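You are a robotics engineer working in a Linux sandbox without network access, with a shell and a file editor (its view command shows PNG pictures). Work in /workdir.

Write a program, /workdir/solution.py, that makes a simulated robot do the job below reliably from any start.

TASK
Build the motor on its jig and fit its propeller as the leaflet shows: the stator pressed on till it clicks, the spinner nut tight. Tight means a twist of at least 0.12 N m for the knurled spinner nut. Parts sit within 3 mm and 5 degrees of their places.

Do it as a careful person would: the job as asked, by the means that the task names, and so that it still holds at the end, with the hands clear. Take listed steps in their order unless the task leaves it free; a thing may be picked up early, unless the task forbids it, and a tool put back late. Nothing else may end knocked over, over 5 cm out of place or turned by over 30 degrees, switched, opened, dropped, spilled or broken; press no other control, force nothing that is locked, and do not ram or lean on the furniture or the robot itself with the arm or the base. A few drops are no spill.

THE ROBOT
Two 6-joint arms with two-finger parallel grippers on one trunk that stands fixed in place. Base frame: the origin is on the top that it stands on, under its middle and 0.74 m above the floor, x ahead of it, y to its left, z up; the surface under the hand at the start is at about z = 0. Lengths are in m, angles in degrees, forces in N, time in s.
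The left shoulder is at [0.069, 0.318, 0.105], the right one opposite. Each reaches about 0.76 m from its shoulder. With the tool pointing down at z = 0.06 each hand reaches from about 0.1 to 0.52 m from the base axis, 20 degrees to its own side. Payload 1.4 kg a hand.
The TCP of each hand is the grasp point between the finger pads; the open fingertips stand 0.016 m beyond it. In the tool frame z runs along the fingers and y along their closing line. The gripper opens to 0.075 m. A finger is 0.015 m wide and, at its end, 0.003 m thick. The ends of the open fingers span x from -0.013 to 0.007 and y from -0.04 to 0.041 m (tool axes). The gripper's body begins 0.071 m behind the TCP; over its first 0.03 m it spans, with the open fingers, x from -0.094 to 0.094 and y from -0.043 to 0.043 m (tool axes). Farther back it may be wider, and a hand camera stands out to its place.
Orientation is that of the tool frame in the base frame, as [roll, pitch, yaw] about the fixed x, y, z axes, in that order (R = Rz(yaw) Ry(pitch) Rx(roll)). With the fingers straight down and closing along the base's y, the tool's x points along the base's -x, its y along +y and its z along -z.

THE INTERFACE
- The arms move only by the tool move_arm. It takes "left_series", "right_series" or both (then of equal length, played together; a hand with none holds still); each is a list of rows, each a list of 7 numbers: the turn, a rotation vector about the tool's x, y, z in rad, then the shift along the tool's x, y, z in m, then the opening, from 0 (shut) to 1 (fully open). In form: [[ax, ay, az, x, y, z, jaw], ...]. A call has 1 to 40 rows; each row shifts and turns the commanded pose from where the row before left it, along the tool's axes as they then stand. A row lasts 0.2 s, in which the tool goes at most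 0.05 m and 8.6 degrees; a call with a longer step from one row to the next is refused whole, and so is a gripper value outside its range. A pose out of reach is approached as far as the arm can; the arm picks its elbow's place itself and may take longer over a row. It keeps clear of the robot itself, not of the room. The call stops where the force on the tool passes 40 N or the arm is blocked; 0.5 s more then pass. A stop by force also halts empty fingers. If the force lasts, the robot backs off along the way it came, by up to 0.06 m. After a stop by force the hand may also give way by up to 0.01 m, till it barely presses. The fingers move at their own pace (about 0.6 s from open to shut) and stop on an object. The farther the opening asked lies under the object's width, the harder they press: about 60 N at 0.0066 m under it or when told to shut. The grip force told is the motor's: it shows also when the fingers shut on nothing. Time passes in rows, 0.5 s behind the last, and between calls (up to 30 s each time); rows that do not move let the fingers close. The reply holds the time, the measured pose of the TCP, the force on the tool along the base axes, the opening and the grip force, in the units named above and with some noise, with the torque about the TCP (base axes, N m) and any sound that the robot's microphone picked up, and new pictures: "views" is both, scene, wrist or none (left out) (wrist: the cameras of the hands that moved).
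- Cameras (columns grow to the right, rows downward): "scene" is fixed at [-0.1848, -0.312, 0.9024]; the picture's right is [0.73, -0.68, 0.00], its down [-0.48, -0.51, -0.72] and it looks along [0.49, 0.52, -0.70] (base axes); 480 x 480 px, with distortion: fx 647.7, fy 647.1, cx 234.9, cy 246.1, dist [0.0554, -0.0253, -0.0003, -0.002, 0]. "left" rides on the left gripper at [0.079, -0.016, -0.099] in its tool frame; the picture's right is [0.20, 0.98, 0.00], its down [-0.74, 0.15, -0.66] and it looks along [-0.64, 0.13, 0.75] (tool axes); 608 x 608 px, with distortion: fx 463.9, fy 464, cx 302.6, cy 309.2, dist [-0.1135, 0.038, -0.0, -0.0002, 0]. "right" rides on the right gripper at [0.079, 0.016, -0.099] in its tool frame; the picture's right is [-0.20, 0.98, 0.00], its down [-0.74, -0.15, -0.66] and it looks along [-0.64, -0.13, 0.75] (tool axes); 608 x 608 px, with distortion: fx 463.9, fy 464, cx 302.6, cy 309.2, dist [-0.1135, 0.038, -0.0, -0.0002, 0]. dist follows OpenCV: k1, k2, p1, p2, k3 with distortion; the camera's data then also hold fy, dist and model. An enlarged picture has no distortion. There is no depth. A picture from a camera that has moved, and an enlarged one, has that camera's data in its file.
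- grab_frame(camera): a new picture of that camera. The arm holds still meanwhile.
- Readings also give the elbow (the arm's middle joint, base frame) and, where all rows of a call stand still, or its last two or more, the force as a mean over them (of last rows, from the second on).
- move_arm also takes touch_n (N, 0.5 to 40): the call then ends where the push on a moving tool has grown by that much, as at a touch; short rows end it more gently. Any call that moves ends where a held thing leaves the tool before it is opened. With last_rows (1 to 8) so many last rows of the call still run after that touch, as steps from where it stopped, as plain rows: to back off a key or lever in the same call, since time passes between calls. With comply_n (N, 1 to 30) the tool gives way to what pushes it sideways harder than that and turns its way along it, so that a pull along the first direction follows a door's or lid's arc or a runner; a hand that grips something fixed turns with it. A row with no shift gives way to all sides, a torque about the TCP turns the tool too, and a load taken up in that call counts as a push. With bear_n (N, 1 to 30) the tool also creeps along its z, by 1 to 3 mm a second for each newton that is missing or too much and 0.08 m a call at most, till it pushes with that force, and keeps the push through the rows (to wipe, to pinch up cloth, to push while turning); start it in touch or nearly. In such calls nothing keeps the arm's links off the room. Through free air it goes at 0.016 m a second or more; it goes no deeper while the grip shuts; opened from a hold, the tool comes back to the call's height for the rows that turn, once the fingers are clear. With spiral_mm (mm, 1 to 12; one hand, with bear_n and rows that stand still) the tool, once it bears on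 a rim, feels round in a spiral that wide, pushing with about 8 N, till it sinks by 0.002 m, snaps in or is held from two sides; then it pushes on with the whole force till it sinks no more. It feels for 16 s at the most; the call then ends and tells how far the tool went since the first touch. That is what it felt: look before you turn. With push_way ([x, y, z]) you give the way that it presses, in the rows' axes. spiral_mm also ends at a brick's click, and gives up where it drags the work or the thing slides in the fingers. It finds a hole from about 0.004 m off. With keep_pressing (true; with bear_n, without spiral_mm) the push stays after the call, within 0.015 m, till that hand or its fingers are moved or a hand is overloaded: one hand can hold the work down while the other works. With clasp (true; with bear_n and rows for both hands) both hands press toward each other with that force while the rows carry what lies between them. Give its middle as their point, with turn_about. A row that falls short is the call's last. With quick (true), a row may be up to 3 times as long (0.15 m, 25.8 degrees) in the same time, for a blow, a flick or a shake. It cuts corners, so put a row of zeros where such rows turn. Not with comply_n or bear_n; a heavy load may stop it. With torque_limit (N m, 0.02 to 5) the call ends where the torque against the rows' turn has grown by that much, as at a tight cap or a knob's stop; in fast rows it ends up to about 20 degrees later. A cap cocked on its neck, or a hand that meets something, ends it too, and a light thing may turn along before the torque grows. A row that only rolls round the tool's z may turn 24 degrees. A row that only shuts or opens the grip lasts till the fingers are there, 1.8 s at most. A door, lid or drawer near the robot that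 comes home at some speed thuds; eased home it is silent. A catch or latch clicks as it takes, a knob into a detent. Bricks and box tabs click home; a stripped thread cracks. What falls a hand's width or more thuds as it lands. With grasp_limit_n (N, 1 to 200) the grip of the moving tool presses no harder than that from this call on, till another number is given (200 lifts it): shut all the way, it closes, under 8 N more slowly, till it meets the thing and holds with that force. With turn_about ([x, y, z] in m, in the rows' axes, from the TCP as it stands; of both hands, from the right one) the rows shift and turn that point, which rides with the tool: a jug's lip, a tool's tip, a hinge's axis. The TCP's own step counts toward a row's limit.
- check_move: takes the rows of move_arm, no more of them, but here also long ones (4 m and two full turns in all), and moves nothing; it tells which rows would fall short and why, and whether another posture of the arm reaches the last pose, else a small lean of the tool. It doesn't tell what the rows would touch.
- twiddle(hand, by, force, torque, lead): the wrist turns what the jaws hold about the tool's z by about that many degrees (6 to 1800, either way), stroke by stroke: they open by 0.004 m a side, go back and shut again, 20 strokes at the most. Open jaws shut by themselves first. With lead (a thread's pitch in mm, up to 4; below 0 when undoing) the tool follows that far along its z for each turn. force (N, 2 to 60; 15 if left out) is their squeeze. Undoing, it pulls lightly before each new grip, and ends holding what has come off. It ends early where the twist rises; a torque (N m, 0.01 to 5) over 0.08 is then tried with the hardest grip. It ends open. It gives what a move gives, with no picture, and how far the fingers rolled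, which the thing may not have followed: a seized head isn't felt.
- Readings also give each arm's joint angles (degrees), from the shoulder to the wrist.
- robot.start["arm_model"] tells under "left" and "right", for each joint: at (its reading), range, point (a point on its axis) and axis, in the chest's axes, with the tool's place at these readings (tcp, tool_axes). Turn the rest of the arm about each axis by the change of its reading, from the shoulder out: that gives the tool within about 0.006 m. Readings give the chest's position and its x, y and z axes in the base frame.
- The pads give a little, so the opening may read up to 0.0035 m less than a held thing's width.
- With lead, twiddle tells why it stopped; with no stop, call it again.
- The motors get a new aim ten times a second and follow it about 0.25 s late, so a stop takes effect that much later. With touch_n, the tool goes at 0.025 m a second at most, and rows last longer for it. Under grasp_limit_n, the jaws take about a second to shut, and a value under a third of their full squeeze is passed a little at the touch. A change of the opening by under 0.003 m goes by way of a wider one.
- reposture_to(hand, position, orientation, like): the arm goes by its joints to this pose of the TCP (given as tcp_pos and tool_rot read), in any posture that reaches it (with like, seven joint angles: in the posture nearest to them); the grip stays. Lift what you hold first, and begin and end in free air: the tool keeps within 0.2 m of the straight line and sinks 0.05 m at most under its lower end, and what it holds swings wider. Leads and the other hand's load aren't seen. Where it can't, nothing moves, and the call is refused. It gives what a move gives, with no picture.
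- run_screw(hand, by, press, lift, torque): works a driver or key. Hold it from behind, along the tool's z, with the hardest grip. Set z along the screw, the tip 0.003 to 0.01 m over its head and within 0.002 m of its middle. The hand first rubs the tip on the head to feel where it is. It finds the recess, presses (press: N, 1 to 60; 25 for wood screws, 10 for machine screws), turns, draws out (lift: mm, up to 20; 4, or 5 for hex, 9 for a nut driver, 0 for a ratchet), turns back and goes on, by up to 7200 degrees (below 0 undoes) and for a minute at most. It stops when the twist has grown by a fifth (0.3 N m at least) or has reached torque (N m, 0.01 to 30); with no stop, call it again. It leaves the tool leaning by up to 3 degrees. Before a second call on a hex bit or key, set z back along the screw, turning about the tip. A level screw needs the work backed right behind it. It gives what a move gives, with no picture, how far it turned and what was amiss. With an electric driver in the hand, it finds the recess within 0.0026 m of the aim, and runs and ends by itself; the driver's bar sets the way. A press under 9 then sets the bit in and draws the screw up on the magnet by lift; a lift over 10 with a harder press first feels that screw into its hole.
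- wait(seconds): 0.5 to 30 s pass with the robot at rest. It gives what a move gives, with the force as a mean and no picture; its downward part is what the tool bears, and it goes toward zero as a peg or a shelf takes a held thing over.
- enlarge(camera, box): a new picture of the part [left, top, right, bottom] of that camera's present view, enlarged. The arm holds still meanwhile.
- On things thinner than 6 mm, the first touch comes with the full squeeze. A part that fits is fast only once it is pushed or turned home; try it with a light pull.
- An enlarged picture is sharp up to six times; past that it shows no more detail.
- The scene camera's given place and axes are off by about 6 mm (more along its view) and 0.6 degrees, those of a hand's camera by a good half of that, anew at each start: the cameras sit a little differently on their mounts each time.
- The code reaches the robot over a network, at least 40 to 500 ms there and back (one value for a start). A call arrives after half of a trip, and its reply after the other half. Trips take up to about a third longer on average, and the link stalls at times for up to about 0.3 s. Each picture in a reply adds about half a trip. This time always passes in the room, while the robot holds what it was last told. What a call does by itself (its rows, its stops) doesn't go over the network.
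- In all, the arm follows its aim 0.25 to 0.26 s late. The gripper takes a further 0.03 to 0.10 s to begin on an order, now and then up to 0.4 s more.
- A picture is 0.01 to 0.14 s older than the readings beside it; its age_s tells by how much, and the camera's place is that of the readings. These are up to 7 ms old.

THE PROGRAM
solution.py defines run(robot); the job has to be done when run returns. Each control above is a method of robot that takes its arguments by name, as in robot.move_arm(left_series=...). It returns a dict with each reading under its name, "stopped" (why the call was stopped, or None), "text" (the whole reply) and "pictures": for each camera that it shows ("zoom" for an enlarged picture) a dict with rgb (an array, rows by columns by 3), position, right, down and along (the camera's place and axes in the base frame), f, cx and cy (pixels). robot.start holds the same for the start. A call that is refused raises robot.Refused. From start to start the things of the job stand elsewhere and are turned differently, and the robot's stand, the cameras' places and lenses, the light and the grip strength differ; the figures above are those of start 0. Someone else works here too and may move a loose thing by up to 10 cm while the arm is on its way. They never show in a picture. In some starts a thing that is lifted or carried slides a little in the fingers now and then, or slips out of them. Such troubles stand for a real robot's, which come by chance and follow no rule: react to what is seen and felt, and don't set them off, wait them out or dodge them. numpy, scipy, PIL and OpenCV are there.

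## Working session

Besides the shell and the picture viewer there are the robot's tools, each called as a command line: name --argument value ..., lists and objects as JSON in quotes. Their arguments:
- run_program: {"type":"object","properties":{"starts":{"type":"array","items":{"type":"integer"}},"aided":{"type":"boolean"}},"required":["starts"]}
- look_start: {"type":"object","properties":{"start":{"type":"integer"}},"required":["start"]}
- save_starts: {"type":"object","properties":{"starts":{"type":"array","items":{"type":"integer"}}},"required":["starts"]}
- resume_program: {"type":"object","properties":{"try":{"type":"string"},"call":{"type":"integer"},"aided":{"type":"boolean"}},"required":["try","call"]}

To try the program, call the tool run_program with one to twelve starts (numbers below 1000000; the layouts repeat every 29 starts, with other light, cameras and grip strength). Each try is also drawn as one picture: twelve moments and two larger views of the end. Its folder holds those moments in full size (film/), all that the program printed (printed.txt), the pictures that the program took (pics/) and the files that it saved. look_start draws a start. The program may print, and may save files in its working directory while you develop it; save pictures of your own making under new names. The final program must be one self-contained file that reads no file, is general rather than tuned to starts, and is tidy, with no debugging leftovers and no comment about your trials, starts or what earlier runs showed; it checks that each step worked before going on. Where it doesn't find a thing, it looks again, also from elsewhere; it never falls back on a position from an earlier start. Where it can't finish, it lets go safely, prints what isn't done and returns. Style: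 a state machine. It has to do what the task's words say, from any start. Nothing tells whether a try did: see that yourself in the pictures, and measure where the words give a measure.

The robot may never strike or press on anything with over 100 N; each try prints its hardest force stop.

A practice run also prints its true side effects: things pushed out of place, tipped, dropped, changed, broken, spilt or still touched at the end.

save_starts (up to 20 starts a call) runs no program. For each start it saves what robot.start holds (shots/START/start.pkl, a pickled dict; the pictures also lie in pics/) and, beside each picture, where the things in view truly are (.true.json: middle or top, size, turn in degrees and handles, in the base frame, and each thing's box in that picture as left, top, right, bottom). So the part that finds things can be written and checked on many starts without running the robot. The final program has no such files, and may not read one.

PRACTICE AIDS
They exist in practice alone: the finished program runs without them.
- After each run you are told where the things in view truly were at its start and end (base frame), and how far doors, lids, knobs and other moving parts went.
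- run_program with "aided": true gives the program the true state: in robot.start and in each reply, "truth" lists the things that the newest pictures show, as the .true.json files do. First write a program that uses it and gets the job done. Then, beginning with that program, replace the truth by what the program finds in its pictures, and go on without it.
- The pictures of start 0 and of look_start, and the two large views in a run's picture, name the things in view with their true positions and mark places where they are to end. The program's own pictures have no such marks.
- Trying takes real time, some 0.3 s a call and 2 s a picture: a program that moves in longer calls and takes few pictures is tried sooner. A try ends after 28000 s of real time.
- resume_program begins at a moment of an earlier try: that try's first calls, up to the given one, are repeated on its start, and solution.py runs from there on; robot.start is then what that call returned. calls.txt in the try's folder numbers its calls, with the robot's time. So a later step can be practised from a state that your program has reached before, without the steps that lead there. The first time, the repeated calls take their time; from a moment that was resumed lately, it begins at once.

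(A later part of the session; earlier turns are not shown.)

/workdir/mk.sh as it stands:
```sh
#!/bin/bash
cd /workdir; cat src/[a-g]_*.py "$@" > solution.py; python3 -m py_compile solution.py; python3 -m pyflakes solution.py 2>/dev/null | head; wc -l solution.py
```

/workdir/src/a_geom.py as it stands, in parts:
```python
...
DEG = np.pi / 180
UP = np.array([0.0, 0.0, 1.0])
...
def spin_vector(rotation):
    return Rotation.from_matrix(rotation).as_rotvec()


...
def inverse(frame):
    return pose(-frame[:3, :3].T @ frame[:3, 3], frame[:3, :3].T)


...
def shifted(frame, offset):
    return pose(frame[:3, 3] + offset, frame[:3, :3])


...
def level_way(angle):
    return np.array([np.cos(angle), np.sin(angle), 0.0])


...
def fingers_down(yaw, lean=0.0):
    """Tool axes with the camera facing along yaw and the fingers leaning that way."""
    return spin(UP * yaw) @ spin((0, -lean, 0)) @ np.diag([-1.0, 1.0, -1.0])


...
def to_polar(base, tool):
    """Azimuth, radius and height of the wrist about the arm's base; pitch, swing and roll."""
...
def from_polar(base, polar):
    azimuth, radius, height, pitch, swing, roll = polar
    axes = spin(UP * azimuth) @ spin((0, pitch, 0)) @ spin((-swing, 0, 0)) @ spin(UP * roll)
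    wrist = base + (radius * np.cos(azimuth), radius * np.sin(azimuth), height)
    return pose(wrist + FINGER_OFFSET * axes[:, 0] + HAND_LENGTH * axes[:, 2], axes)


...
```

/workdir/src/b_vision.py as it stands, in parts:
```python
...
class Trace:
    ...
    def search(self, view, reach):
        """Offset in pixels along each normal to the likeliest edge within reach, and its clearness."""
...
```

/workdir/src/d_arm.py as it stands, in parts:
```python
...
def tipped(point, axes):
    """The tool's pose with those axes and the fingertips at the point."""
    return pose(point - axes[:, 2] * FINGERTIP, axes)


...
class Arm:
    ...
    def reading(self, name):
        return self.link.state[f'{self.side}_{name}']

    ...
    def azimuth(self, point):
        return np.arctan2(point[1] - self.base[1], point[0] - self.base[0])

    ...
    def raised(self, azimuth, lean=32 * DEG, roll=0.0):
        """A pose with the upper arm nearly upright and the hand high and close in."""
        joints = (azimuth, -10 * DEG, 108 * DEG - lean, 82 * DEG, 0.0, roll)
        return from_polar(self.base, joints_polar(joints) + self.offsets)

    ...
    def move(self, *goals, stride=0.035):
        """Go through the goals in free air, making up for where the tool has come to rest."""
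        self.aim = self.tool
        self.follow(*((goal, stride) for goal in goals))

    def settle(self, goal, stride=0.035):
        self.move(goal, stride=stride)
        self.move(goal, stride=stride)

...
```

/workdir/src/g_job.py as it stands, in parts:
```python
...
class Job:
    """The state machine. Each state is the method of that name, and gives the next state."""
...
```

run_program --starts '[29,33,34,37,40,41]'

```text
start 29: the program ran to its end; ended at 1249 s after 878 calls; force stops 0; side effects: none; picture: runs/029_start29/film.png
truly, at the start (base frame, m): motor foot middle [0.279, 0.699, 0.014], turned 156.0 degrees; ball bearing middle [0.368, 0.613, 0.017], turned -90.0 degrees; ball bearing middle [0.368, 0.509, 0.017], turned -90.0 degrees; brass spacer middle [0.368, 0.561, 0.018], turned -90.0 degrees; rotor bell middle [0.292, 0.454, 0.027], turned -116.0 degrees; black propeller middle [0.388, 0.03, 0.019], turned -90.0 degrees; red washer middle [0.368, 0.457, 0.017], turned -90.0 degrees; copper wound stator middle [0.218, 0.225, 0.007], turned -7.0 degrees; knurled spinner nut middle [0.467, 0.105, 0.013], turned 108.0 degrees; sticky notes middle [0.658, -0.17, 0.005], turned -78.0 degrees; ear defenders middle [0.618, 0.78, 0.041], turned -70.0 degrees
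truly, at the end (base frame, m): motor foot middle [0.328, 0.3, 0.049], turned 90.0 degrees; rotor bell middle [0.328, 0.301, 0.064], turned -148.0 degrees; black propeller middle [0.328, 0.301, 0.077], turned 2.0 degrees; red washer middle [0.328, 0.301, 0.084], turned -178.0 degrees; copper wound stator middle [0.328, 0.3, 0.053], turned 18.0 degrees; knurled spinner nut middle [0.328, 0.301, 0.1], turned -94.0 degrees; leaflet middle [0.614, 0.332, 0.133], turned -96.0 degrees
GRASP: the motor foot is not to be seen where it should be
FIT: the motor foot does not go home
TIGHTEN: the left arm was stopped: stopped in row 1 (left hand): the arm was blocked (arm near the other arm); the commanded pose is now the measured one
TIGHTEN: the left arm has come too near to the robot itself
TIGHTEN: the left arm has come too near to the robot itself
TIGHTEN: the left arm has come too near to the robot itself
TIGHTEN: the left arm has come too near to the robot itself
TIGHTEN: the left arm was stopped: stopped in row 14 (left hand): the arm was blocked (arm near the other arm); the commanded pose is now the measured one
RECOVER: the right arm was stopped: stopped in row 3 (right hand): the held thing left the tool; the commanded pose is now the measured one
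TIGHTEN: the left arm was stopped: stopped in row 14 (left hand): the arm was blocked (arm near the other arm); the commanded pose is now the measured one
RECOVER: the right arm was stopped: stopped in row 3 (right hand): the held thing left the tool; the commanded pose is now the measured one
Not done: tighten the nut, set the propeller square

start 33: the program ran to its end; ended at 1245 s after 906 calls; force stops 0; side effects: none; picture: runs/029_start33/film.png
truly, at the start (base frame, m): motor foot middle [0.244, 0.074, 0.014], turned -68.0 degrees; ball bearing middle [0.367, 0.251, 0.013], turned -86.0 degrees; ball bearing middle [0.37, 0.133, 0.008], turned -95.0 degrees; brass spacer middle [0.368, 0.211, 0.018], turned -90.0 degrees; rotor bell middle [0.467, -0.064, 0.027], turned -98.0 degrees; black propeller middle [0.388, -0.32, 0.019], turned -90.0 degrees; red washer middle [0.368, 0.107, 0.017], turned -90.0 degrees; copper wound stator middle [0.158, -0.208, 0.007], turned -121.0 degrees; knurled spinner nut middle [0.338, -0.16, 0.013], turned -89.0 degrees; ear defenders middle [0.618, 0.43, 0.041], turned -70.0 degrees; leaflet middle [0.647, -0.059, 0.133], turned -90.0 degrees
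truly, at the end (base frame, m): motor foot middle [0.328, -0.05, 0.049], turned -90.0 degrees; rotor bell middle [0.328, -0.05, 0.064], turned 153.0 degrees; black propeller middle [0.328, -0.051, 0.077], turned -89.0 degrees; red washer middle [0.327, -0.051, 0.084], turned 124.0 degrees; copper wound stator middle [0.328, -0.05, 0.053], turned -62.0 degrees; knurled spinner nut middle [0.328, -0.05, 0.1], turned -94.0 degrees; ear defenders middle [0.618, 0.43, 0.041], turned -70.0 degrees
TIGHTEN: the right arm has come too near to the robot itself
TIGHTEN: the right arm has come too near to the robot itself
The motor is built and its nut is tight.

start 34: the program ran to its end; ended at 1419 s after 964 calls; force stops 0; side effects: none; picture: runs/029_start34/film.png
truly, at the start (base frame, m): motor foot middle [0.143, 0.161, 0.014], turned -26.0 degrees; ball bearing middle [0.368, 0.363, 0.017], turned -90.0 degrees; ball bearing middle [0.368, 0.259, 0.017], turned -90.0 degrees; brass spacer middle [0.366, 0.326, 0.013], turned -94.0 degrees; rotor bell middle [0.298, 0.182, 0.027], turned 9.0 degrees; black propeller middle [0.388, -0.22, 0.019], turned -90.0 degrees; red washer middle [0.368, 0.207, 0.017], turned -90.0 degrees; copper wound stator middle [0.19, -0.045, 0.007], turned 107.0 degrees; knurled spinner nut middle [0.343, -0.317, 0.013], turned 21.0 degrees; ear defenders middle [0.618, 0.53, 0.041], turned -70.0 degrees; leaflet middle [0.614, 0.064, 0.133], turned -96.0 degrees; sticky notes middle [0.658, -0.42, 0.005], turned -78.0 degrees
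truly, at the end (base frame, m): motor foot middle [0.328, 0.05, 0.049], turned 0.0 degrees; rotor bell middle [0.329, 0.051, 0.064], turned 92.0 degrees; black propeller middle [0.329, 0.051, 0.077], turned -88.0 degrees; red washer middle [0.329, 0.051, 0.084], turned 71.0 degrees; copper wound stator middle [0.328, 0.05, 0.053], turned 133.0 degrees; knurled spinner nut middle [0.329, 0.051, 0.1], turned -36.0 degrees; ear defenders middle [0.618, 0.53, 0.041], turned -70.0 degrees
The motor is built and its nut is tight.

start 37: the program ran to its end; ended at 1390 s after 1046 calls; force stops 0; side effects: none; picture: runs/029_start37/film.png
truly, at the start (base frame, m): motor foot middle [0.211, 0.111, 0.014], turned 101.0 degrees; ball bearing middle [0.368, 0.163, 0.017], turned -90.0 degrees; ball bearing middle [0.365, 0.075, 0.008], turned -92.0 degrees; brass spacer middle [0.368, 0.111, 0.018], turned -90.0 degrees; rotor bell middle [0.447, -0.086, 0.027], turned -133.0 degrees; black propeller middle [0.388, -0.42, 0.019], turned -90.0 degrees; red washer middle [0.368, 0.007, 0.017], turned -90.0 degrees; copper wound stator middle [0.165, -0.215, 0.007], turned -2.0 degrees; knurled spinner nut middle [0.173, -0.515, 0.013], turned 77.0 degrees; ear defenders middle [0.618, 0.33, 0.041], turned -70.0 degrees; leaflet middle [0.635, -0.195, 0.133], turned -81.0 degrees; sticky notes middle [0.658, -0.62, 0.005], turned -78.0 degrees
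truly, at the end (base frame, m): motor foot middle [0.328, -0.15, 0.049], turned 90.0 degrees; rotor bell middle [0.329, -0.151, 0.064], turned 52.0 degrees; black propeller middle [0.329, -0.15, 0.077], turned -169.0 degrees; red washer middle [0.329, -0.15, 0.084], turned 10.0 degrees; copper wound stator middle [0.328, -0.15, 0.053], turned -60.0 degrees; knurled spinner nut middle [0.329, -0.151, 0.1], turned 70.0 degrees; ear defenders middle [0.618, 0.33, 0.041], turned -70.0 degrees; leaflet middle [0.635, -0.195, 0.133], turned -81.0 degrees
RELAY: the left arm was stopped: stopped in row 16 (left hand): the held thing left the tool; the commanded pose is now the measured one
TIGHTEN: the hand has slipped on the bell
TIGHTEN: the right arm has come too near to the robot itself
TIGHTEN: the right arm has come too near to the robot itself
TIGHTEN: the right arm has come too near to the robot itself
TIGHTEN: the right arm has come too near to the robot itself
TIGHTEN: the right arm has come too near to the robot itself
TIGHTEN: the right arm has come too near to the robot itself
TIGHTEN: the right arm has come too near to the robot itself
TIGHTEN: the right arm has come too near to the robot itself
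Not done: tighten the nut, set the propeller square

start 40: the program ran to its end; ended at 970 s after 791 calls; force stops 0; side effects: none; picture: runs/029_start40/film.png
truly, at the start (base frame, m): motor foot middle [0.196, 0.121, 0.014], turned -6.0 degrees; ball bearing middle [0.368, 0.363, 0.017], turned -90.0 degrees; ball bearing middle [0.368, 0.259, 0.017], turned -90.0 degrees; brass spacer middle [0.366, 0.328, 0.009], turned -89.0 degrees; rotor bell middle [0.229, -0.259, 0.027], turned -62.0 degrees; black propeller middle [0.388, -0.22, 0.019], turned -90.0 degrees; red washer middle [0.368, 0.207, 0.017], turned -90.0 degrees; copper wound stator middle [0.181, -0.073, 0.007], turned -11.0 degrees; knurled spinner nut middle [0.331, -0.161, 0.013], turned 61.0 degrees; ear defenders middle [0.618, 0.53, 0.041], turned -70.0 degrees; sticky notes middle [0.658, -0.42, 0.005], turned -78.0 degrees; leaflet middle [0.584, 0.01, 0.133], turned -101.0 degrees
truly, at the end (base frame, m): motor foot middle [0.328, 0.05, 0.049], turned 0.0 degrees; rotor bell middle [0.329, 0.051, 0.064], turned 19.0 degrees; black propeller middle [0.329, 0.051, 0.077], turned -89.0 degrees; red washer middle [0.329, 0.051, 0.084], turned -101.0 degrees; copper wound stator middle [0.328, 0.05, 0.053], turned 17.0 degrees; knurled spinner nut middle [0.329, 0.051, 0.1], turned 136.0 degrees; ear defenders middle [0.618, 0.53, 0.041], turned -70.0 degrees
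The motor is built and its nut is tight.

start 41: the program ran to its end; ended at 797 s after 649 calls; force stops 0; side effects: none; picture: runs/029_start41/film.png
truly, at the start (base frame, m): motor foot middle [0.226, 0.574, 0.014], turned -36.0 degrees; ball bearing middle [0.368, 0.513, 0.017], turned -90.0 degrees; ball bearing middle [0.368, 0.409, 0.017], turned -90.0 degrees; brass spacer middle [0.368, 0.461, 0.018], turned -90.0 degrees; rotor bell middle [0.445, -0.006, 0.027], turned 91.0 degrees; black propeller middle [0.388, -0.07, 0.019], turned -90.0 degrees; red washer middle [0.368, 0.357, 0.017], turned -90.0 degrees; copper wound stator middle [0.228, 0.314, 0.007], turned 146.0 degrees; leaflet middle [0.604, 0.158, 0.133], turned -87.0 degrees; sticky notes middle [0.658, -0.27, 0.005], turned -78.0 degrees; ear defenders middle [0.618, 0.68, 0.041], turned -70.0 degrees
truly, at the end (base frame, m): motor foot middle [0.328, 0.2, 0.049], turned 180.0 degrees; rotor bell middle [0.328, 0.201, 0.064], turned -169.0 degrees; black propeller middle [0.328, 0.201, 0.077], turned 91.0 degrees; red washer middle [0.328, 0.201, 0.084], turned -94.0 degrees; copper wound stator middle [0.328, 0.2, 0.053], turned 79.0 degrees; knurled spinner nut middle [0.328, 0.201, 0.1], turned -98.0 degrees; leaflet middle [0.604, 0.158, 0.133], turned -87.0 degrees
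The motor is built and its nut is tight.
```

```bash
cd /workdir; for s in 29 33 34 37 40 41; do echo "=== $s"; sed -n '/== BRACE/,$p' runs/029_start$s/out.txt | grep -E "wedge|TROUBLE|would meet|nut turned" | head -16 | cut -c1-260; done
```

```text
=== 29
 821.5    wedge tips [-29.8  -2.4  55.8] r 29.9 dip 29.2 roll 0.4 low 21.3 w 33.9 F [-0.7, -3.2, -0.3] T [0.06, -0.04, 0.04] stroke [-18. 125.  70.]
 825.6    wedge tips [-17.1   2.8  43.9] r 17.3 dip 33.4 roll 7.1 low 17.4 w 35.0 F [-6.2, -20.1, 3.0] T [0.06, -0.21, 0.15] stroke [-18. 125.  70.]
 825.6    wedge tips [-17.1   2.8  43.9] r 17.3 dip 33.4 roll 7.1 low 17.4 w 35.0 F [-6.2, -20.1, 3.0] T [0.06, -0.21, 0.15] stroke [-18. 125.  70.]
 831.0 !! TROUBLE TIGHTEN the left arm was stopped: stopped in row 1 (left hand): the arm was blocked (arm near the other arm); the commanded pose is now the measured one 
 877.8    wedge tips [-29.3  -0.   56.3] r 29.3 dip 29.2 roll 0.3 low 21.8 w 33.8 F [-2.6, -3.7, -0.4] T [0.05, -0.03, 0.03] stroke [-18. 125.  70.]
 881.9    wedge tips [-16.5   3.1  55.4] r 16.8 dip 32.1 roll 6.8 low 25.6 w 34.9 F [-4.4, -20.0, 5.3] T [0.03, -0.06, 0.04] stroke [-18. 125.  70.]
 881.9    wedge tips [-16.5   3.1  55.4] r 16.8 dip 32.1 roll 6.8 low 25.6 w 34.9 F [-4.4, -20.0, 5.3] T [0.03, -0.06, 0.04] stroke [-18. 125.  70.]
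 887.3    reply left left hand out of reach, approached as far as the arm can: row 1 (row 1: the arm would meet the other arm; short by 0.003 m and 0.0 degrees) | stops so far: 1 F [-0.5  0.7  1.4] T [0.0, 0.04, -0.04] roll 103.6
 888.6    reply left left hand out of reach, approached as far as the arm can: row 1 (row 1: the arm would meet the other arm; short by 0.019 m and 0.0 degrees) | stops so far: 1 F [0.  1.3 1.3] T [-0.02, 0.03, -0.02] roll 103.6
 888.6 !! TROUBLE TIGHTEN the left arm has come too near to the robot itself 
 939.1    wedge tips [-28.5  -0.6  54.3] r 28.5 dip 29.2 roll 0.2 low 19.4 w 33.9 F [-1.6, -2.3, -0.2] T [0.05, -0.02, 0.04] stroke [-18. 125.  70.]
 943.2    wedge tips [-15.6   3.3  44.7] r 15.9 dip 32.6 roll 7.3 low 15.5 w 34.7 F [-3.1, -16.5, 2.8] T [-0.15, -0.06, 0.05] stroke [-18. 125.  70.]
 943.2    wedge tips [-15.6   3.3  44.7] r 15.9 dip 32.6 roll 7.3 low 15.5 w 34.7 F [-3.1, -16.5, 2.8] T [-0.15, -0.06, 0.05] stroke [-18. 125.  70.]
 949.7    reply left left hand out of reach, approached as far as the arm can: row 1 (row 1: the arm would meet the other arm; short by 0.018 m and 0.0 degrees) | stops so far: 1 F [0.4 0.2 0.6] T [0.0, 0.02, 0.0] roll 103.6
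 949.7 !! TROUBLE TIGHTEN the left arm has come too near to the robot itself 
 998.8    wedge tips [-28.9  -2.1  56.2] r 29.0 dip 28.8 roll 0.0 low 20.8 w 33.7 F [-3.5, -6.2, -1.0] T [0.01, -0.05, 0.07] stroke [-18. 125.  70.]
=== 33
 960.7    nut turned 99.2 False total 1579
 988.5    wedge tips [-15.5  25.5  56.9] r 29.9 dip 28.7 roll 0.1 low 21.6 w 34.2 F [0.2, 2.2, -0.2] T [0.07, 0.01, -0.02] stroke [-18. -37. -82.]
 992.6    wedge tips [-11.9  14.6  45.2] r 18.8 dip 31.2 roll -1.3 low 15.5 w 36.0 F [-12.9, 20.7, 9.3] T [-0.08, -0.22, -0.18] stroke [-18. -37. -82.]
 992.6    wedge tips [-11.9  14.6  45.2] r 18.8 dip 31.2 roll -1.3 low 15.5 w 36.0 F [-12.9, 20.7, 9.3] T [-0.08, -0.22, -0.18] stroke [-18. -37. -82.]
1001.2    reply right right hand out of reach, approached as far as the arm can: row 1 (row 1: the arm would meet the other arm; short by 0.005 m and 0.0 degrees) F [ 0.  -0.4  0.4] T [0.04, 0.03, 0.02] roll 64.1
1001.2 !! TROUBLE TIGHTEN the right arm has come too near to the robot itself 
1047.4    wedge tips [-17.9  23.6  55.2] r 29.6 dip 28.8 roll 0.2 low 21.1 w 33.8 F [-1.7, 1.6, -0.1] T [0.06, 0.05, 0.01] stroke [-18. -37. -82.]
1051.6    wedge tips [-12.4  13.3  44.2] r 18.1 dip 31.4 roll -1.0 low 16.1 w 36.0 F [-11.8, 20.4, 9.7] T [-0.09, -0.26, -0.14] stroke [-18. -37. -82.]
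1051.6    wedge tips [-12.4  13.3  44.2] r 18.1 dip 31.4 roll -1.0 low 16.1 w 36.0 F [-11.8, 20.4, 9.7] T [-0.09, -0.26, -0.14] stroke [-18. -37. -82.]
1060.1    reply right right hand out of reach, approached as far as the arm can: row 1 (row 1: the arm would meet the other arm; short by 0.005 m and 0.0 degrees) F [0.6 0.7 0.4] T [0.02, 0.04, 0.0] roll 64.0
1060.1 !! TROUBLE TIGHTEN the right arm has come too near to the robot itself 
1101.5    wedge tips [-11.4  28.1  56.8] r 30.3 dip 29.1 roll 0.2 low 22.7 w 33.7 F [-0.5, 2.3, -2.2] T [-0.05, -0.02, -0.05] stroke [-18. -42. -82.]
1105.8    wedge tips [-9.9 17.3 42.9] r 19.9 dip 32.4 roll -3.8 low 15.4 w 35.5 F [-10.7, 22.5, 8.0] T [-0.11, -0.22, -0.11] stroke [-18. -42. -82.]
1105.8    wedge tips [-9.9 17.3 42.9] r 19.9 dip 32.4 roll -3.8 low 15.4 w 35.5 F [-10.7, 22.5, 8.0] T [-0.11, -0.22, -0.11] stroke [-18. -42. -82.]
1124.9    nut turned 39.2 False total 1579
1124.9    wedge tips [-10.   17.   42.4] r 19.7 dip 33.1 roll -3.8 low 16.7 w 36.1 F [-11.0, 22.1, 9.5] T [-0.07, -0.3, -0.1] stroke [-18. -42. -82.]
=== 34
1032.6    nut turned 29.4 False total 1579
1058.0    wedge tips [-25.3 -17.4  58.4] r 30.7 dip 28.9 roll 0.0 low 23.5 w 34.3 F [-0.7, -1.1, -1.8] T [0.02, -0.05, -0.04] stroke [-18.  72.  47.]
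1062.2    wedge tips [-16.8 -15.1  41.2] r 22.6 dip 32.6 roll -2.3 low 14.7 w 32.2 F [-15.8, -16.9, 8.5] T [0.24, 0.07, 0.08] stroke [-18.  72.  47.]
1062.2    wedge tips [-16.8 -15.1  41.2] r 22.6 dip 32.6 roll -2.3 low 14.7 w 32.2 F [-15.8, -16.9, 8.5] T [0.24, 0.07, 0.08] stroke [-18.  72.  47.]
1083.2    nut turned 23.3 False total 1579
1083.2    wedge tips [-16.6 -15.1  41.2] r 22.5 dip 33.0 roll -2.4 low 15.6 w 32.3 F [-16.1, -17.2, 10.0] T [0.17, 0.06, 0.07] stroke [-18.  72.  47.]
1083.2    wedge tips [-16.6 -15.1  41.2] r 22.5 dip 33.0 roll -2.4 low 15.6 w 32.3 F [-16.1, -17.2, 10.0] T [0.17, 0.06, 0.07] stroke [-18.  72.  47.]
1100.2    nut turned 23.3 False total 1579
1100.2    wedge tips [-16.8 -15.1  41.3] r 22.6 dip 33.2 roll -2.5 low 16.0 w 32.4 F [-16.1, -17.6, 9.6] T [0.17, 0.02, 0.2] stroke [-18.  72.  47.]
1100.2    wedge tips [-16.8 -15.1  41.3] r 22.6 dip 33.2 roll -2.5 low 16.0 w 32.4 F [-16.1, -17.6, 9.6] T [0.17, 0.02, 0.2] stroke [-18.  72.  47.]
1115.2    nut turned 24.2 False total 1579
1115.2    wedge tips [-16.7 -15.1  41.2] r 22.6 dip 33.3 roll -2.6 low 16.2 w 32.5 F [-16.3, -17.1, 10.3] T [0.14, 0.02, 0.11] stroke [-18.  72.  47.]
1115.2    wedge tips [-16.7 -15.1  41.2] r 22.6 dip 33.3 roll -2.6 low 16.2 w 32.5 F [-16.3, -17.1, 10.3] T [0.14, 0.02, 0.11] stroke [-18.  72.  47.]
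1130.5    nut turned 24.2 False total 1579
1130.5    wedge tips [-16.7 -15.1  41.3] r 22.6 dip 33.4 roll -2.6 low 16.6 w 32.4 F [-15.1, -17.0, 10.3] T [0.13, -0.01, 0.08] stroke [-18.  72.  47.]
1130.5    wedge tips [-16.7 -15.1  41.3] r 22.6 dip 33.4 roll -2.6 low 16.6 w 32.4 F [-15.1, -17.0, 10.3] T [0.13, -0.01, 0.08] stroke [-18.  72.  47.]
=== 37
 905.5    nut turned 21.9 False total 1579
 929.0    wedge tips [-13.5  25.   57.5] r 28.4 dip 28.9 roll 0.1 low 21.5 w 34.6 F [-1.8, 3.2, -0.9] T [-0.06, -0.06, -0.06] stroke [-18. -53. -98.]
 933.1    wedge tips [-11.   13.6  55.6] r 17.5 dip 31.0 roll -1.6 low 24.1 w 35.0 F [-9.2, 19.1, 8.5] T [-0.14, -0.04, -0.08] stroke [-18. -53. -98.]
 933.1    wedge tips [-11.   13.6  55.6] r 17.5 dip 31.0 roll -1.6 low 24.1 w 35.0 F [-9.2, 19.1, 8.5] T [-0.14, -0.04, -0.08] stroke [-18. -53. -98.]
 957.8    nut turned 42.8 True total 1579
 957.8 !! TROUBLE TIGHTEN the hand has slipped on the bell 
1003.9    wedge tips [-13.   25.1  56.5] r 28.2 dip 29.1 roll 0.3 low 20.8 w 34.0 F [-0.9, 2.2, 0.1] T [-0.05, -0.04, -0.06] stroke [-18. -53. -98.]
1007.9    wedge tips [-10.7  12.9  42.7] r 16.8 dip 34.3 roll -2.1 low 19.2 w 35.5 F [-8.9, 19.4, 7.0] T [-0.08, -0.15, -0.12] stroke [-18. -53. -98.]
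1007.9    wedge tips [-10.7  12.9  42.7] r 16.8 dip 34.3 roll -2.1 low 19.2 w 35.5 F [-8.9, 19.4, 7.0] T [-0.08, -0.15, -0.12] stroke [-18. -53. -98.]
1012.9    reply right right hand out of reach, approached as far as the arm can: row 1 (row 1: the arm would meet the other arm; short by 0.003 m and 1.0 degrees) F [-0.5 -0.3 -1.2] T [0.04, 0.02, 0.05] roll 62.6
1012.9 !! TROUBLE TIGHTEN the right arm has come too near to the robot itself 
1053.1    wedge tips [-12.8  26.3  57.6] r 29.2 dip 29.2 roll -0.1 low 22.0 w 34.0 F [-1.4, 2.1, -1.0] T [-0.04, -0.04, -0.07] stroke [-18. -53. -98.]
1057.1    wedge tips [-9.5 13.4 43.1] r 16.4 dip 34.8 roll -2.2 low 20.7 w 35.7 F [-10.1, 22.0, 8.9] T [-0.07, -0.14, -0.13] stroke [-18. -53. -98.]
1057.1    wedge tips [-9.5 13.4 43.1] r 16.4 dip 34.8 roll -2.2 low 20.7 w 35.7 F [-10.1, 22.0, 8.9] T [-0.07, -0.14, -0.13] stroke [-18. -53. -98.]
1062.0    reply right right hand out of reach, approached as far as the arm can: row 1 (row 1: the arm would meet the other arm; short by 0.007 m and 3.0 degrees) F [-3.  -0.4 -1.8] T [-0.02, -0.03, 0.0] roll 62.3
1062.0 !! TROUBLE TIGHTEN the right arm has come too near to the robot itself 
=== 40
 852.8    nut turned 156.8 False total 1579
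 877.7    wedge tips [-28.9   3.3  58.6] r 29.1 dip 29.0 roll 0.1 low 22.3 w 33.7 F [-1.9, -1.1, -0.9] T [0.02, -0.02, 0.04] stroke [-18.  82.  62.]
 881.6    wedge tips [-14.3   8.5  59.6] r 16.6 dip 28.7 roll 5.9 low 19.9 w 35.0 F [-4.6, -20.2, 5.6] T [0.06, -0.04, 0.12] stroke [-18.  82.  62.]
 881.6    wedge tips [-14.3   8.5  59.6] r 16.6 dip 28.7 roll 5.9 low 19.9 w 35.0 F [-4.6, -20.2, 5.6] T [0.06, -0.04, 0.12] stroke [-18.  82.  62.]
 901.1    nut turned 18.4 False total 1579
 901.1    wedge tips [-13.8   8.5  59.6] r 16.2 dip 29.1 roll 6.4 low 20.7 w 34.9 F [-5.2, -22.2, 4.6] T [0.17, -0.05, 0.09] stroke [-18.  82.  62.]
 901.1    wedge tips [-13.8   8.5  59.6] r 16.2 dip 29.1 roll 6.4 low 20.7 w 34.9 F [-5.2, -22.2, 4.6] T [0.17, -0.05, 0.09] stroke [-18.  82.  62.]
 913.4    nut turned 14.9 True total 1579
 913.4    wedge tips [-14.2   8.1  58. ] r 16.3 dip 29.5 roll 6.6 low 20.1 w 34.5 F [-4.6, -19.9, 6.6] T [0.04, -0.01, 0.05] stroke [-18.  82.  62.]
 913.4    wedge tips [-14.2   8.1  58. ] r 16.3 dip 29.5 roll 6.6 low 20.1 w 34.5 F [-4.6, -19.9, 6.6] T [0.04, -0.01, 0.05] stroke [-18.  82.  62.]
 923.7    nut turned 0.5 True total 1579
 923.7    wedge tips [-14.    7.9  58. ] r 16.1 dip 29.6 roll 6.7 low 20.3 w 34.5 F [-4.7, -21.1, 6.6] T [0.06, 0.0, 0.1] stroke [-18.  82.  62.]
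 956.6    nut turned 85.9 False total 1579
=== 41
 694.3    nut turned 32.6 False total 1579
 717.0    wedge tips [-18.7 -24.8  57.6] r 31.0 dip 29.3 roll -0.2 low 23.4 w 33.6 F [-0.7, -1.9, -1.0] T [0.06, 0.0, -0.01] stroke [-18.  82.  32.]
 721.0    wedge tips [-10.4 -15.9  48.5] r 19.0 dip 32.7 roll -2.3 low 21.9 w 34.8 F [-12.0, -17.8, 6.0] T [0.11, -0.13, -0.08] stroke [-18.  82.  32.]
 721.0    wedge tips [-10.4 -15.9  48.5] r 19.0 dip 32.7 roll -2.3 low 21.9 w 34.8 F [-12.0, -17.8, 6.0] T [0.11, -0.13, -0.08] stroke [-18.  82.  32.]
 741.3    reply left left hand out of reach, approached as far as the arm can: row 3 (row 3: the arm would meet the other arm; short by 0.003 m and 0.0 degrees) F [-2.8 -0.6 -4.8] T [-0.04, -0.11, -0.02] roll 53.9
 742.3    nut turned 30.1 True total 1579
 742.3    wedge tips [-10.  -15.3  47.9] r 18.3 dip 34.9 roll -3.2 low 26.5 w 35.6 F [-14.1, -21.2, 9.9] T [0.12, -0.07, -0.02] stroke [-18.  82.  32.]
 742.3    wedge tips [-10.  -15.3  47.9] r 18.3 dip 34.9 roll -3.2 low 26.5 w 35.6 F [-14.1, -21.2, 9.9] T [0.12, -0.07, -0.02] stroke [-18.  82.  32.]
 752.5    nut turned 1.2 True total 1579
 752.5    wedge tips [ -9.8 -15.2  47.7] r 18.1 dip 35.0 roll -3.3 low 26.4 w 35.9 F [-14.9, -21.0, 9.6] T [0.16, -0.14, -0.03] stroke [-18.  82.  32.]
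 785.8    nut turned 41.7 False total 1579
```

```bash
cd /workdir && for s in 29 37 34 40; do grep -n -B0 -A3 -m1 "wedge tips" runs/029_start$s/out.txt >/dev/null; done; python3 - <<'EOF'
import glob,cv2,numpy as np,re
fs=[]
for s in (29,37,34,40):
    L=open(f'runs/029_start{s}/out.txt').read().split('\n')
    i=[k for k,l in enumerate(L) if 'wedge tips' in l][0]
    n=[int(m.group(1)) for l in L[:i] for m in [re.search(r'#(\d+)',l)] if m][-1]
    fs+= [f'runs/029_start{s}/s{n+1:03d}.jpg',f'runs/029_start{s}/s{n+2:03d}.jpg']
print(' '.join(fs))
ims=[cv2.resize(cv2.imread(f),(480,480)) for f in fs]
cv2.imwrite('v/m.png',np.vstack([np.hstack(ims[0::2]),np.hstack(ims[1::2])]))
EOF
cat t39.py
```

```text
runs/029_start29/s239.jpg runs/029_start29/s240.jpg runs/029_start37/s256.jpg runs/029_start37/s257.jpg runs/029_start34/s261.jpg runs/029_start34/s262.jpg runs/029_start40/s267.jpg runs/029_start40/s268.jpg
exec(open("t37.py").read().split("arms=[")[0])
_s=sections
def sections(opening,outward,housing=False):
    S=_s(opening,outward); S[2]=np.array([*product((-90, 2), (-43, 43), (-68, -88)),*product((-95,),(-20,20),(-88,-110))],float)
    if housing: S.append(np.array([(x,p[1],p[0]-166) for x in (-78,-143) for p in ring(32,0,8)]))
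    return S
@lru_cache(None)
def model(opening,outward):
    S=sections(opening,outward,outward<0); return [Hull(p) for p in S],np.vstack([dense(p) for p in S])
B,H=FakeArm('left'),FakeArm('right'); c=np.zeros(3)
print('delta      ',np.arange(-80,81,10))
for dip in (27,30,33,36):
    tool=tipped(c+UP*.055-level_way(0)*.0235,fingers_down(0,(90-dip)*DEG))
    print('dip',dip,'lowest',mm(carry(tool,model(34,-1)[1])[:,2].min()))
    for lean in (0,-6,-12,-18,-24):
        print('  lean %3d '%lean,np.array([round(hgap(B,tipped(c+UP*.093,fingers_down(t*DEG,lean*DEG)),36,H,tool,34)*1e3) for t in range(-80,81,10)]))
```

View /workdir/v/m.png

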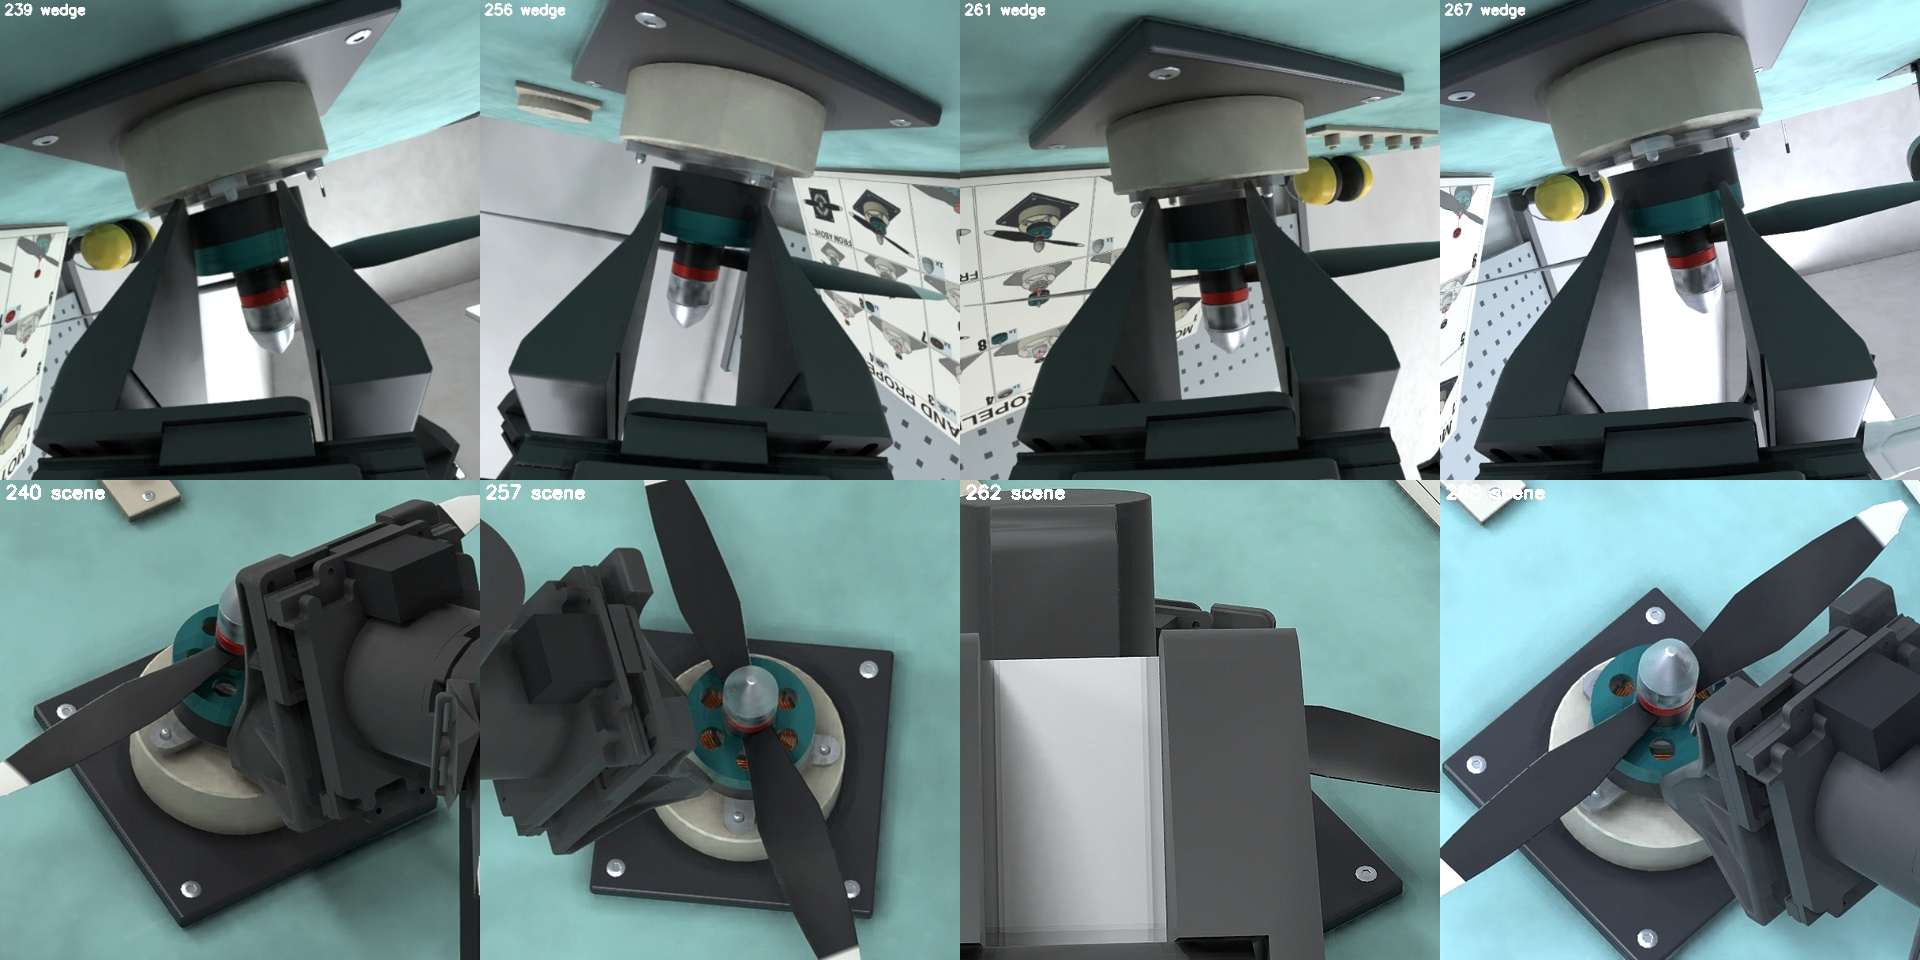

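```bash
cd /workdir && cat t37.py | head -40; time python3 t39.py
```

```text
exec(open("t32.py").read().rsplit("if __name__",1)[0])
def sections(opening,outward):
    def fingers(*layers):
        return [(x, side * (opening / 2 + y), z) for z, back, front, thickness in layers for x in (back,front) for y in (0, thickness) for side in (-1, 1)]
    S=(fingers((16, -6, 6, 3.5), (2, -17, 7, 6), (-12, -29, 7.5, 8.5)),
       fingers((-12, -29, 7.5, 8.5), (-32, -55, 9, 12), (-52, -92, 10, 16), (-66, -94, 10, 16)),
       product((-90, 2), (-43, 43), (-68, -88)),
       [*product((70,100),(-17*outward-14,-17*outward+14),(-92,-121)),*product((-10,),(-10,10),(-105,-125))],
       np.vstack([ring(32, z, 6) - (44, 0, 0) for z in (-90, -166)]))
    return [np.array(list(p),float) for p in S]
def dense(P):
    H=ConvexHull(P); E={tuple(sorted(e)) for s in H.simplices for e in ((s[0],s[1]),(s[1],s[2]),(s[0],s[2]))}
    return np.vstack([np.linspace(P[a],P[b],int(np.linalg.norm(P[a]-P[b])/8)+2) for a,b in E])*MM
@lru_cache(None)
def model(opening,outward):
    S=sections(opening,outward); return [Hull(p) for p in S],np.vstack([dense(p) for p in S])
def hgap(A,ta,oa,B,tb,ob):
    Ha,Pa=model(oa,A.outward); Hb,Pb=model(ob,B.outward); r=inverse(ta)@tb
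    pb,pa=carry(r,Pb),carry(inverse(r),Pa)
    return min(min(h.gap(pb).min() for h in Ha),min(h.gap(pa).min() for h in Hb))
arms=[FakeArm('left'),FakeArm('right')]
for jig in [(.33,.30),(.33,.2),(.23,.2),(.28,.25),(.33,.05),(.33,-.05),(.28,-.1),(.33,-.15)]:
    c=np.array([*jig,0]); B,H=sorted(arms,key=lambda a:apart(a.base,c)); print('jig',jig,B.side)
    res=[]
    for turn,dip in product(range(-60,61,20),(26,30,34)):
        yaw=H.azimuth(c)+turn*DEG; axes=fingers_down(yaw,(90-dip)*DEG)
        tool=tipped(c+UP*.055-level_way(yaw)*.0235,axes)
        sl=min(H.slack(tool),H.slack(shifted(tool,-level_way(yaw)*.03)))
        if sl<3: continue
        for lean in (-12,0,12):
            row=[]
            for t in range(-110,111,10):
                tb=tipped(c+UP*.093,fingers_down(B.azimuth(c)+t*DEG,lean*DEG))
                row.append(hgap(B,tb,36,H,tool,34)*1e3 if B.slack(tb)>3 else -99)
            row=np.array(row); ok=''.join('#' if g>15 else '+' if g>10 else '-' if g>5 else '.' if g>-50 else ' ' for g in row)
            w=max(len(s) for s in re.split('[^#+]',ok))
            res.append((w,turn,dip,lean,ok,round(sl),round(carry(tool,model(34,H.outward)[1])[:,2].min()*1e3)))
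    for dip in (26,30,34):
        for r in sorted([r for r in res if r[2]==dip],reverse=True)[:2]: print('   ',r)
        for r in sorted([r for r in res if r[2]==dip and r[1]==0 and r[3]==0],reverse=True)[:1]: print('      0',r)
delta       [-80 -70 -60 -50 -40 -30 -20 -10   0  10  20  30  40  50  60  70  80]
dip 27 lowest 14.8
  lean   0  [ 5  6  7  9  7  4  0  1  3  4 10 13  9  8  7  6  5]
  lean  -6  [ 7  8  9 10 12 13  5  9 10 13 15 13 11 10  9  7  6]
  lean -12  [ 5  8 10 12 13 15 15 17 21 17 15 13 11 13 10  8  5]
  lean -18  [ 5  8 11 13 13 15 15 19 20 19 15 14 12 13 11  8  5]
  lean -24  [ 5 11 11 13 13 14 15 18 21 18 15 14 13 13 11 11  5]
dip 30 lowest 22.3
  lean   0  [ 1  1  1  3  4  1 -5 -4 -2  1  6  9  6  3  1  1  1]
  lean  -6  [ 2  3  5  8  9  7 -1  3  4  8 13 12 10  8  5  3  2]
  lean -12  [ 3  5  8 10 11  7  9 12 13 15 13 12 10 11  8  5  3]
  lean -18  [ 3  6  9 11 12 13 14 18 20 18 14 13 11 11  9  6  3]
  lean -24  [ 5  9 10 11 12 13 14 16 20 16 14 13 12 11 10  9  5]
dip 33 lowest 29.8
  lean   0  [ -5  -5  -4  -2   0  -2 -10 -10  -8  -2   3   3   1  -2  -4  -5  -5]
  lean  -6  [-4 -3 -1  2  6  1 -6 -3 -1  5  9 10  6  2 -1 -3 -4]
  lean -12  [-2  0  3  7  8  4  3  5  6 10 13 10  9  7  3  0 -2]
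  lean -18  [-2  2  7  9 10  9 13 15 17 16 13 12 11  9  6  2 -2]
  lean -24  [ 0  5  8 10 10 11 13 15 18 15 13 11 10 10  8  5  0]
dip 36 lowest 37.5
  lean   0  [-10 -10 -10  -8  -5  -5 -15 -15 -13  -5   0  -1  -5  -8 -10 -10 -10]
  lean  -6  [ -9  -8  -6  -3   1  -5 -12  -8  -7   0   6   5   1  -3  -6  -8  -9]
  lean -12  [-8 -6 -3  1  4 -2 -3  0  1  6  9 10  6  1 -3 -6 -8]
  lean -18  [-7 -3  1  6  6  2  5  8  9 11 12 10  9  6  1 -3 -7]
  lean -24  [-5 -1  5  8  9 10 13 14 17 14 11 10  9  8  5 -1 -5]
real	0m1.010s
user	0m0.952s
sys	0m0.140s
```

```bash
cd /workdir && for s in 29 37 33; do echo "== $s"; grep -m1 offsets runs/029_start$s/out.txt; awk '/== TIGHTEN/{c++} c==2' runs/029_start$s/out.txt | head -9 | cut -c1-250; done; sed -n '/== BRACE/,$p' runs/029_start34/out.txt | grep -E "nut turned|blades|==" | cut -c1-100 | tail -42 | paste - - | head -30
```

```text
== 29
  65.0    offsets [ 0.14  0.34  0.33 -1.66 -1.94 -3.52] [ 0.09  0.37 -5.04  0.61 -2.39 -2.66] [333.8 293.6  -0.3] [0.1 0. ]
 881.9 == TIGHTEN spinner nut
 881.9    route left 0 stops to [331.7 298.5 147.5] crowd 0.0 slack 3.8
 886.5    reply left stops so far: 1 F [0.2 1.2 1.2] T [0.02, 0.03, -0.02] roll 103.4
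 887.3    reply left left hand out of reach, approached as far as the arm can: row 1 (row 1: the arm would meet the other arm; short by 0.003 m and 0.0 degrees) | stops so far: 1 F [-0.5  0.7  1.4] T [0.0, 0.04, -0.04] roll 103.6
 887.3    #248 spinner nut [334.4 295.6  88.6] tilt [0.2 0.3] yaw 89.4 sup 0.92 moved [-0.1  1.2  0.2]
 888.6    reply left left hand out of reach, approached as far as the arm can: row 1 (row 1: the arm would meet the other arm; short by 0.019 m and 0.0 degrees) | stops so far: 1 F [0.  1.3 1.3] T [-0.02, 0.03, -0.02] roll 103.6
 888.6 !! TROUBLE TIGHTEN the left arm has come too near to the robot itself 
 888.6 == RECOVER spinner nut
 890.7    reply right stops so far: 1 | stopped in row 6 (right hand): the held thing left the tool; the commanded pose is now the measured one F [-4.5 -6.3 -1.4] T [0.05, -0.05, 0.04] roll -16.7
== 37
  62.3    offsets [ 0.98  0.07 -3.03  0.73 -0.97  0.11] [ 0.59 -1.5   1.76 -3.12  0.65  1.53] [ 335.4 -146.4    0.1] [0. 0.]
1007.9 == TIGHTEN spinner nut
1007.9    route right 0 stops to [ 339.1 -150.2  149.8] crowd 0.0 slack 3.7
1011.7    #268 spinner nut [ 334.3 -143.8   87. ] tilt [0.2 1.2] yaw 1.8 sup 0.84 moved [-2.   2.4 -1. ]
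1012.9    reply right right hand out of reach, approached as far as the arm can: row 1 (row 1: the arm would meet the other arm; short by 0.003 m and 1.0 degrees) F [-0.5 -0.3 -1.2] T [0.04, 0.02, 0.05] roll 62.6
1012.9 !! TROUBLE TIGHTEN the right arm has come too near to the robot itself 
1012.9 == RECOVER spinner nut
1015.0    reply left stopped in row 6 (left hand): the held thing left the tool; the commanded pose is now the measured one F [-0.7  0.5  0.2] T [-0.02, 0.01, 0.01] roll -6.3
1024.1 == BRACE spinner nut
1025.1    route left 0 stops to [305.2 391.1 288.7] crowd 0.0 slack 2.9
== 33
  66.9    offsets [-0.4  -0.94  0.73 -1.06  0.42 -0.74] [-1.32  1.53 -2.36  2.17 -0.49  0.2 ] [330.1 -51.7  -0.1] [0.  0.1]
1051.6 == TIGHTEN spinner nut
1051.6    route right 0 stops to [335.  -54.2 152.4] crowd 0.0 slack 3.7
1056.5    #265 spinner nut [330.8 -53.7  88. ] tilt [-0.1  0.4] yaw -0.4 sup 0.9 moved [-0.5 -2.6 -2.5]
1058.9    #266 spinner nut [330.2 -55.7  87.4] tilt [0.5 0.8] yaw -0.4 sup 0.93 moved [-0.6 -2.  -0.6]
1060.1    reply right right hand out of reach, approached as far as the arm can: row 1 (row 1: the arm would meet the other arm; short by 0.005 m and 0.0 degrees) F [0.6 0.7 0.4] T [0.02, 0.04, 0.0] roll 64.0
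1060.1 !! TROUBLE TIGHTEN the right arm has come too near to the robot itself 
1060.1 == RECOVER spinner nut
1062.0    reply left stopped in row 6 (left hand): the held thing left the tool; the commanded pose is now the measured one F [-1.3  1.5 -0.1] T [-0.01, -0.02, -0.03] roll -8.0
1071.6 == BRACE spinner nut
1115.2    nut turned 24.2 False total 1579	1115.2 == TIGHTEN spinner nut
1130.5    nut turned 24.2 False total 1579	1130.5 == TIGHTEN spinner nut
1146.2    nut turned 13.4 True total 1579	1146.2 == TIGHTEN spinner nut
1159.9    nut turned 23.8 False total 1579	1159.9 == TIGHTEN spinner nut
1172.9    nut turned 24.3 False total 1579	1172.9 == TIGHTEN spinner nut
1184.3    nut turned 13.3 True total 1579	1184.3 == TIGHTEN spinner nut
1197.3    nut turned 23.3 False total 1579	1197.3 == TIGHTEN spinner nut
1210.2    nut turned 24.3 False total 1579	1210.2 == TIGHTEN spinner nut
1222.5    nut turned 24.7 False total 1579	1222.5 == TIGHTEN spinner nut
1234.5    nut turned 24.1 False total 1579	1234.5 == TIGHTEN spinner nut
1249.3    nut turned 24.1 False total 1579	1249.3 == TIGHTEN spinner nut
1264.6    nut turned 24.2 False total 1579	1264.6 == TIGHTEN spinner nut
1279.5    nut turned 24.5 False total 1579	1279.5 == TIGHTEN spinner nut
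1295.6    nut turned 24.1 False total 1579	1295.6 == TIGHTEN spinner nut
1310.4    nut turned 24.3 False total 1579	1310.4 == TIGHTEN spinner nut
1325.3    nut turned 24.3 False total 1579	1325.3 == TIGHTEN spinner nut
1341.9    nut turned 24.7 False total 1579	1341.9 == TIGHTEN spinner nut
1357.8    nut turned 16.9 True total 1579	1357.8 == TIGHTEN spinner nut
1370.6    nut turned 5.1 True total 1579	1370.6 == ALIGN spinner nut
1388.3    blades [336.3  50.1  73.7] [-2.9  1.5] 11.8	1405.7    nut turned 10.7 False total 1579
1409.1    blades [337.9  50.9  73.3] [-2.8  0.3] 2.4	1409.1 == FINISH spinner nut
```

```bash
cd /workdir && cat > xp.py <<'EOF'


# ================================================================ guard probe
import pickle, re
def run(robot):
    job=Job(robot); L,R=job.arms; out=[]
    for arm in job.arms:
        polar=to_polar(arm.base,arm.tool); high=arm.raised(polar[0],roll=polar[5])
        arm.move(from_polar(arm.base, polar + (0, -0.03, 0.05, -10 * DEG, 0, 0)), high)
    L.move(L.raised(20*DEG)); c=np.array([0.25,0.13,0.045]); yaw=R.azimuth(c)
    for dip,wop in ((29,0.034),(35,0.034),(22,0.034)):
        R.opening=wop; W=tipped(c+UP*0.056-level_way(yaw)*0.024,fingers_down(yaw,(90-dip)*DEG))
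        if dip==29: R.move(R.raised(yaw),shifted(W,UP*0.06))
        R.settle(W,0.01); R.settle(W,0.01)
        for op,lean,d in product((0.036,0.022) if dip==29 else (0.036,),(-6,-18,-30),(-60,-30,-15,0,15,30)):
            goal=tipped(c+UP*0.093,fingers_down(yaw+d*DEG,lean*DEG))
            poses=[L.tool,shifted(goal,level_way(yaw)*0.04+UP*0.02)]+[shifted(goal,level_way(yaw)*s) for s in np.arange(0.03,-0.04,-0.002)]
            rows=[[*map(float,spin_vector((inverse(a)@b)[:3,:3])),*map(float,(inverse(a)@b)[:3,3]),op/0.075] for a,b in zip(poses,poses[1:])]
            r=robot.check_move(left_series=rows)
            out.append(dict(dip=dip,op=op,lean=lean,d=d,poses=poses,helper=R.tool,w=R.reading('grip_width'),text=r['text']))
    pickle.dump(out,open('probe.pkl','wb')); print(out[3]['text'][:1500])
EOF
./mk.sh xp.py
```

```text
2351 solution.py
```

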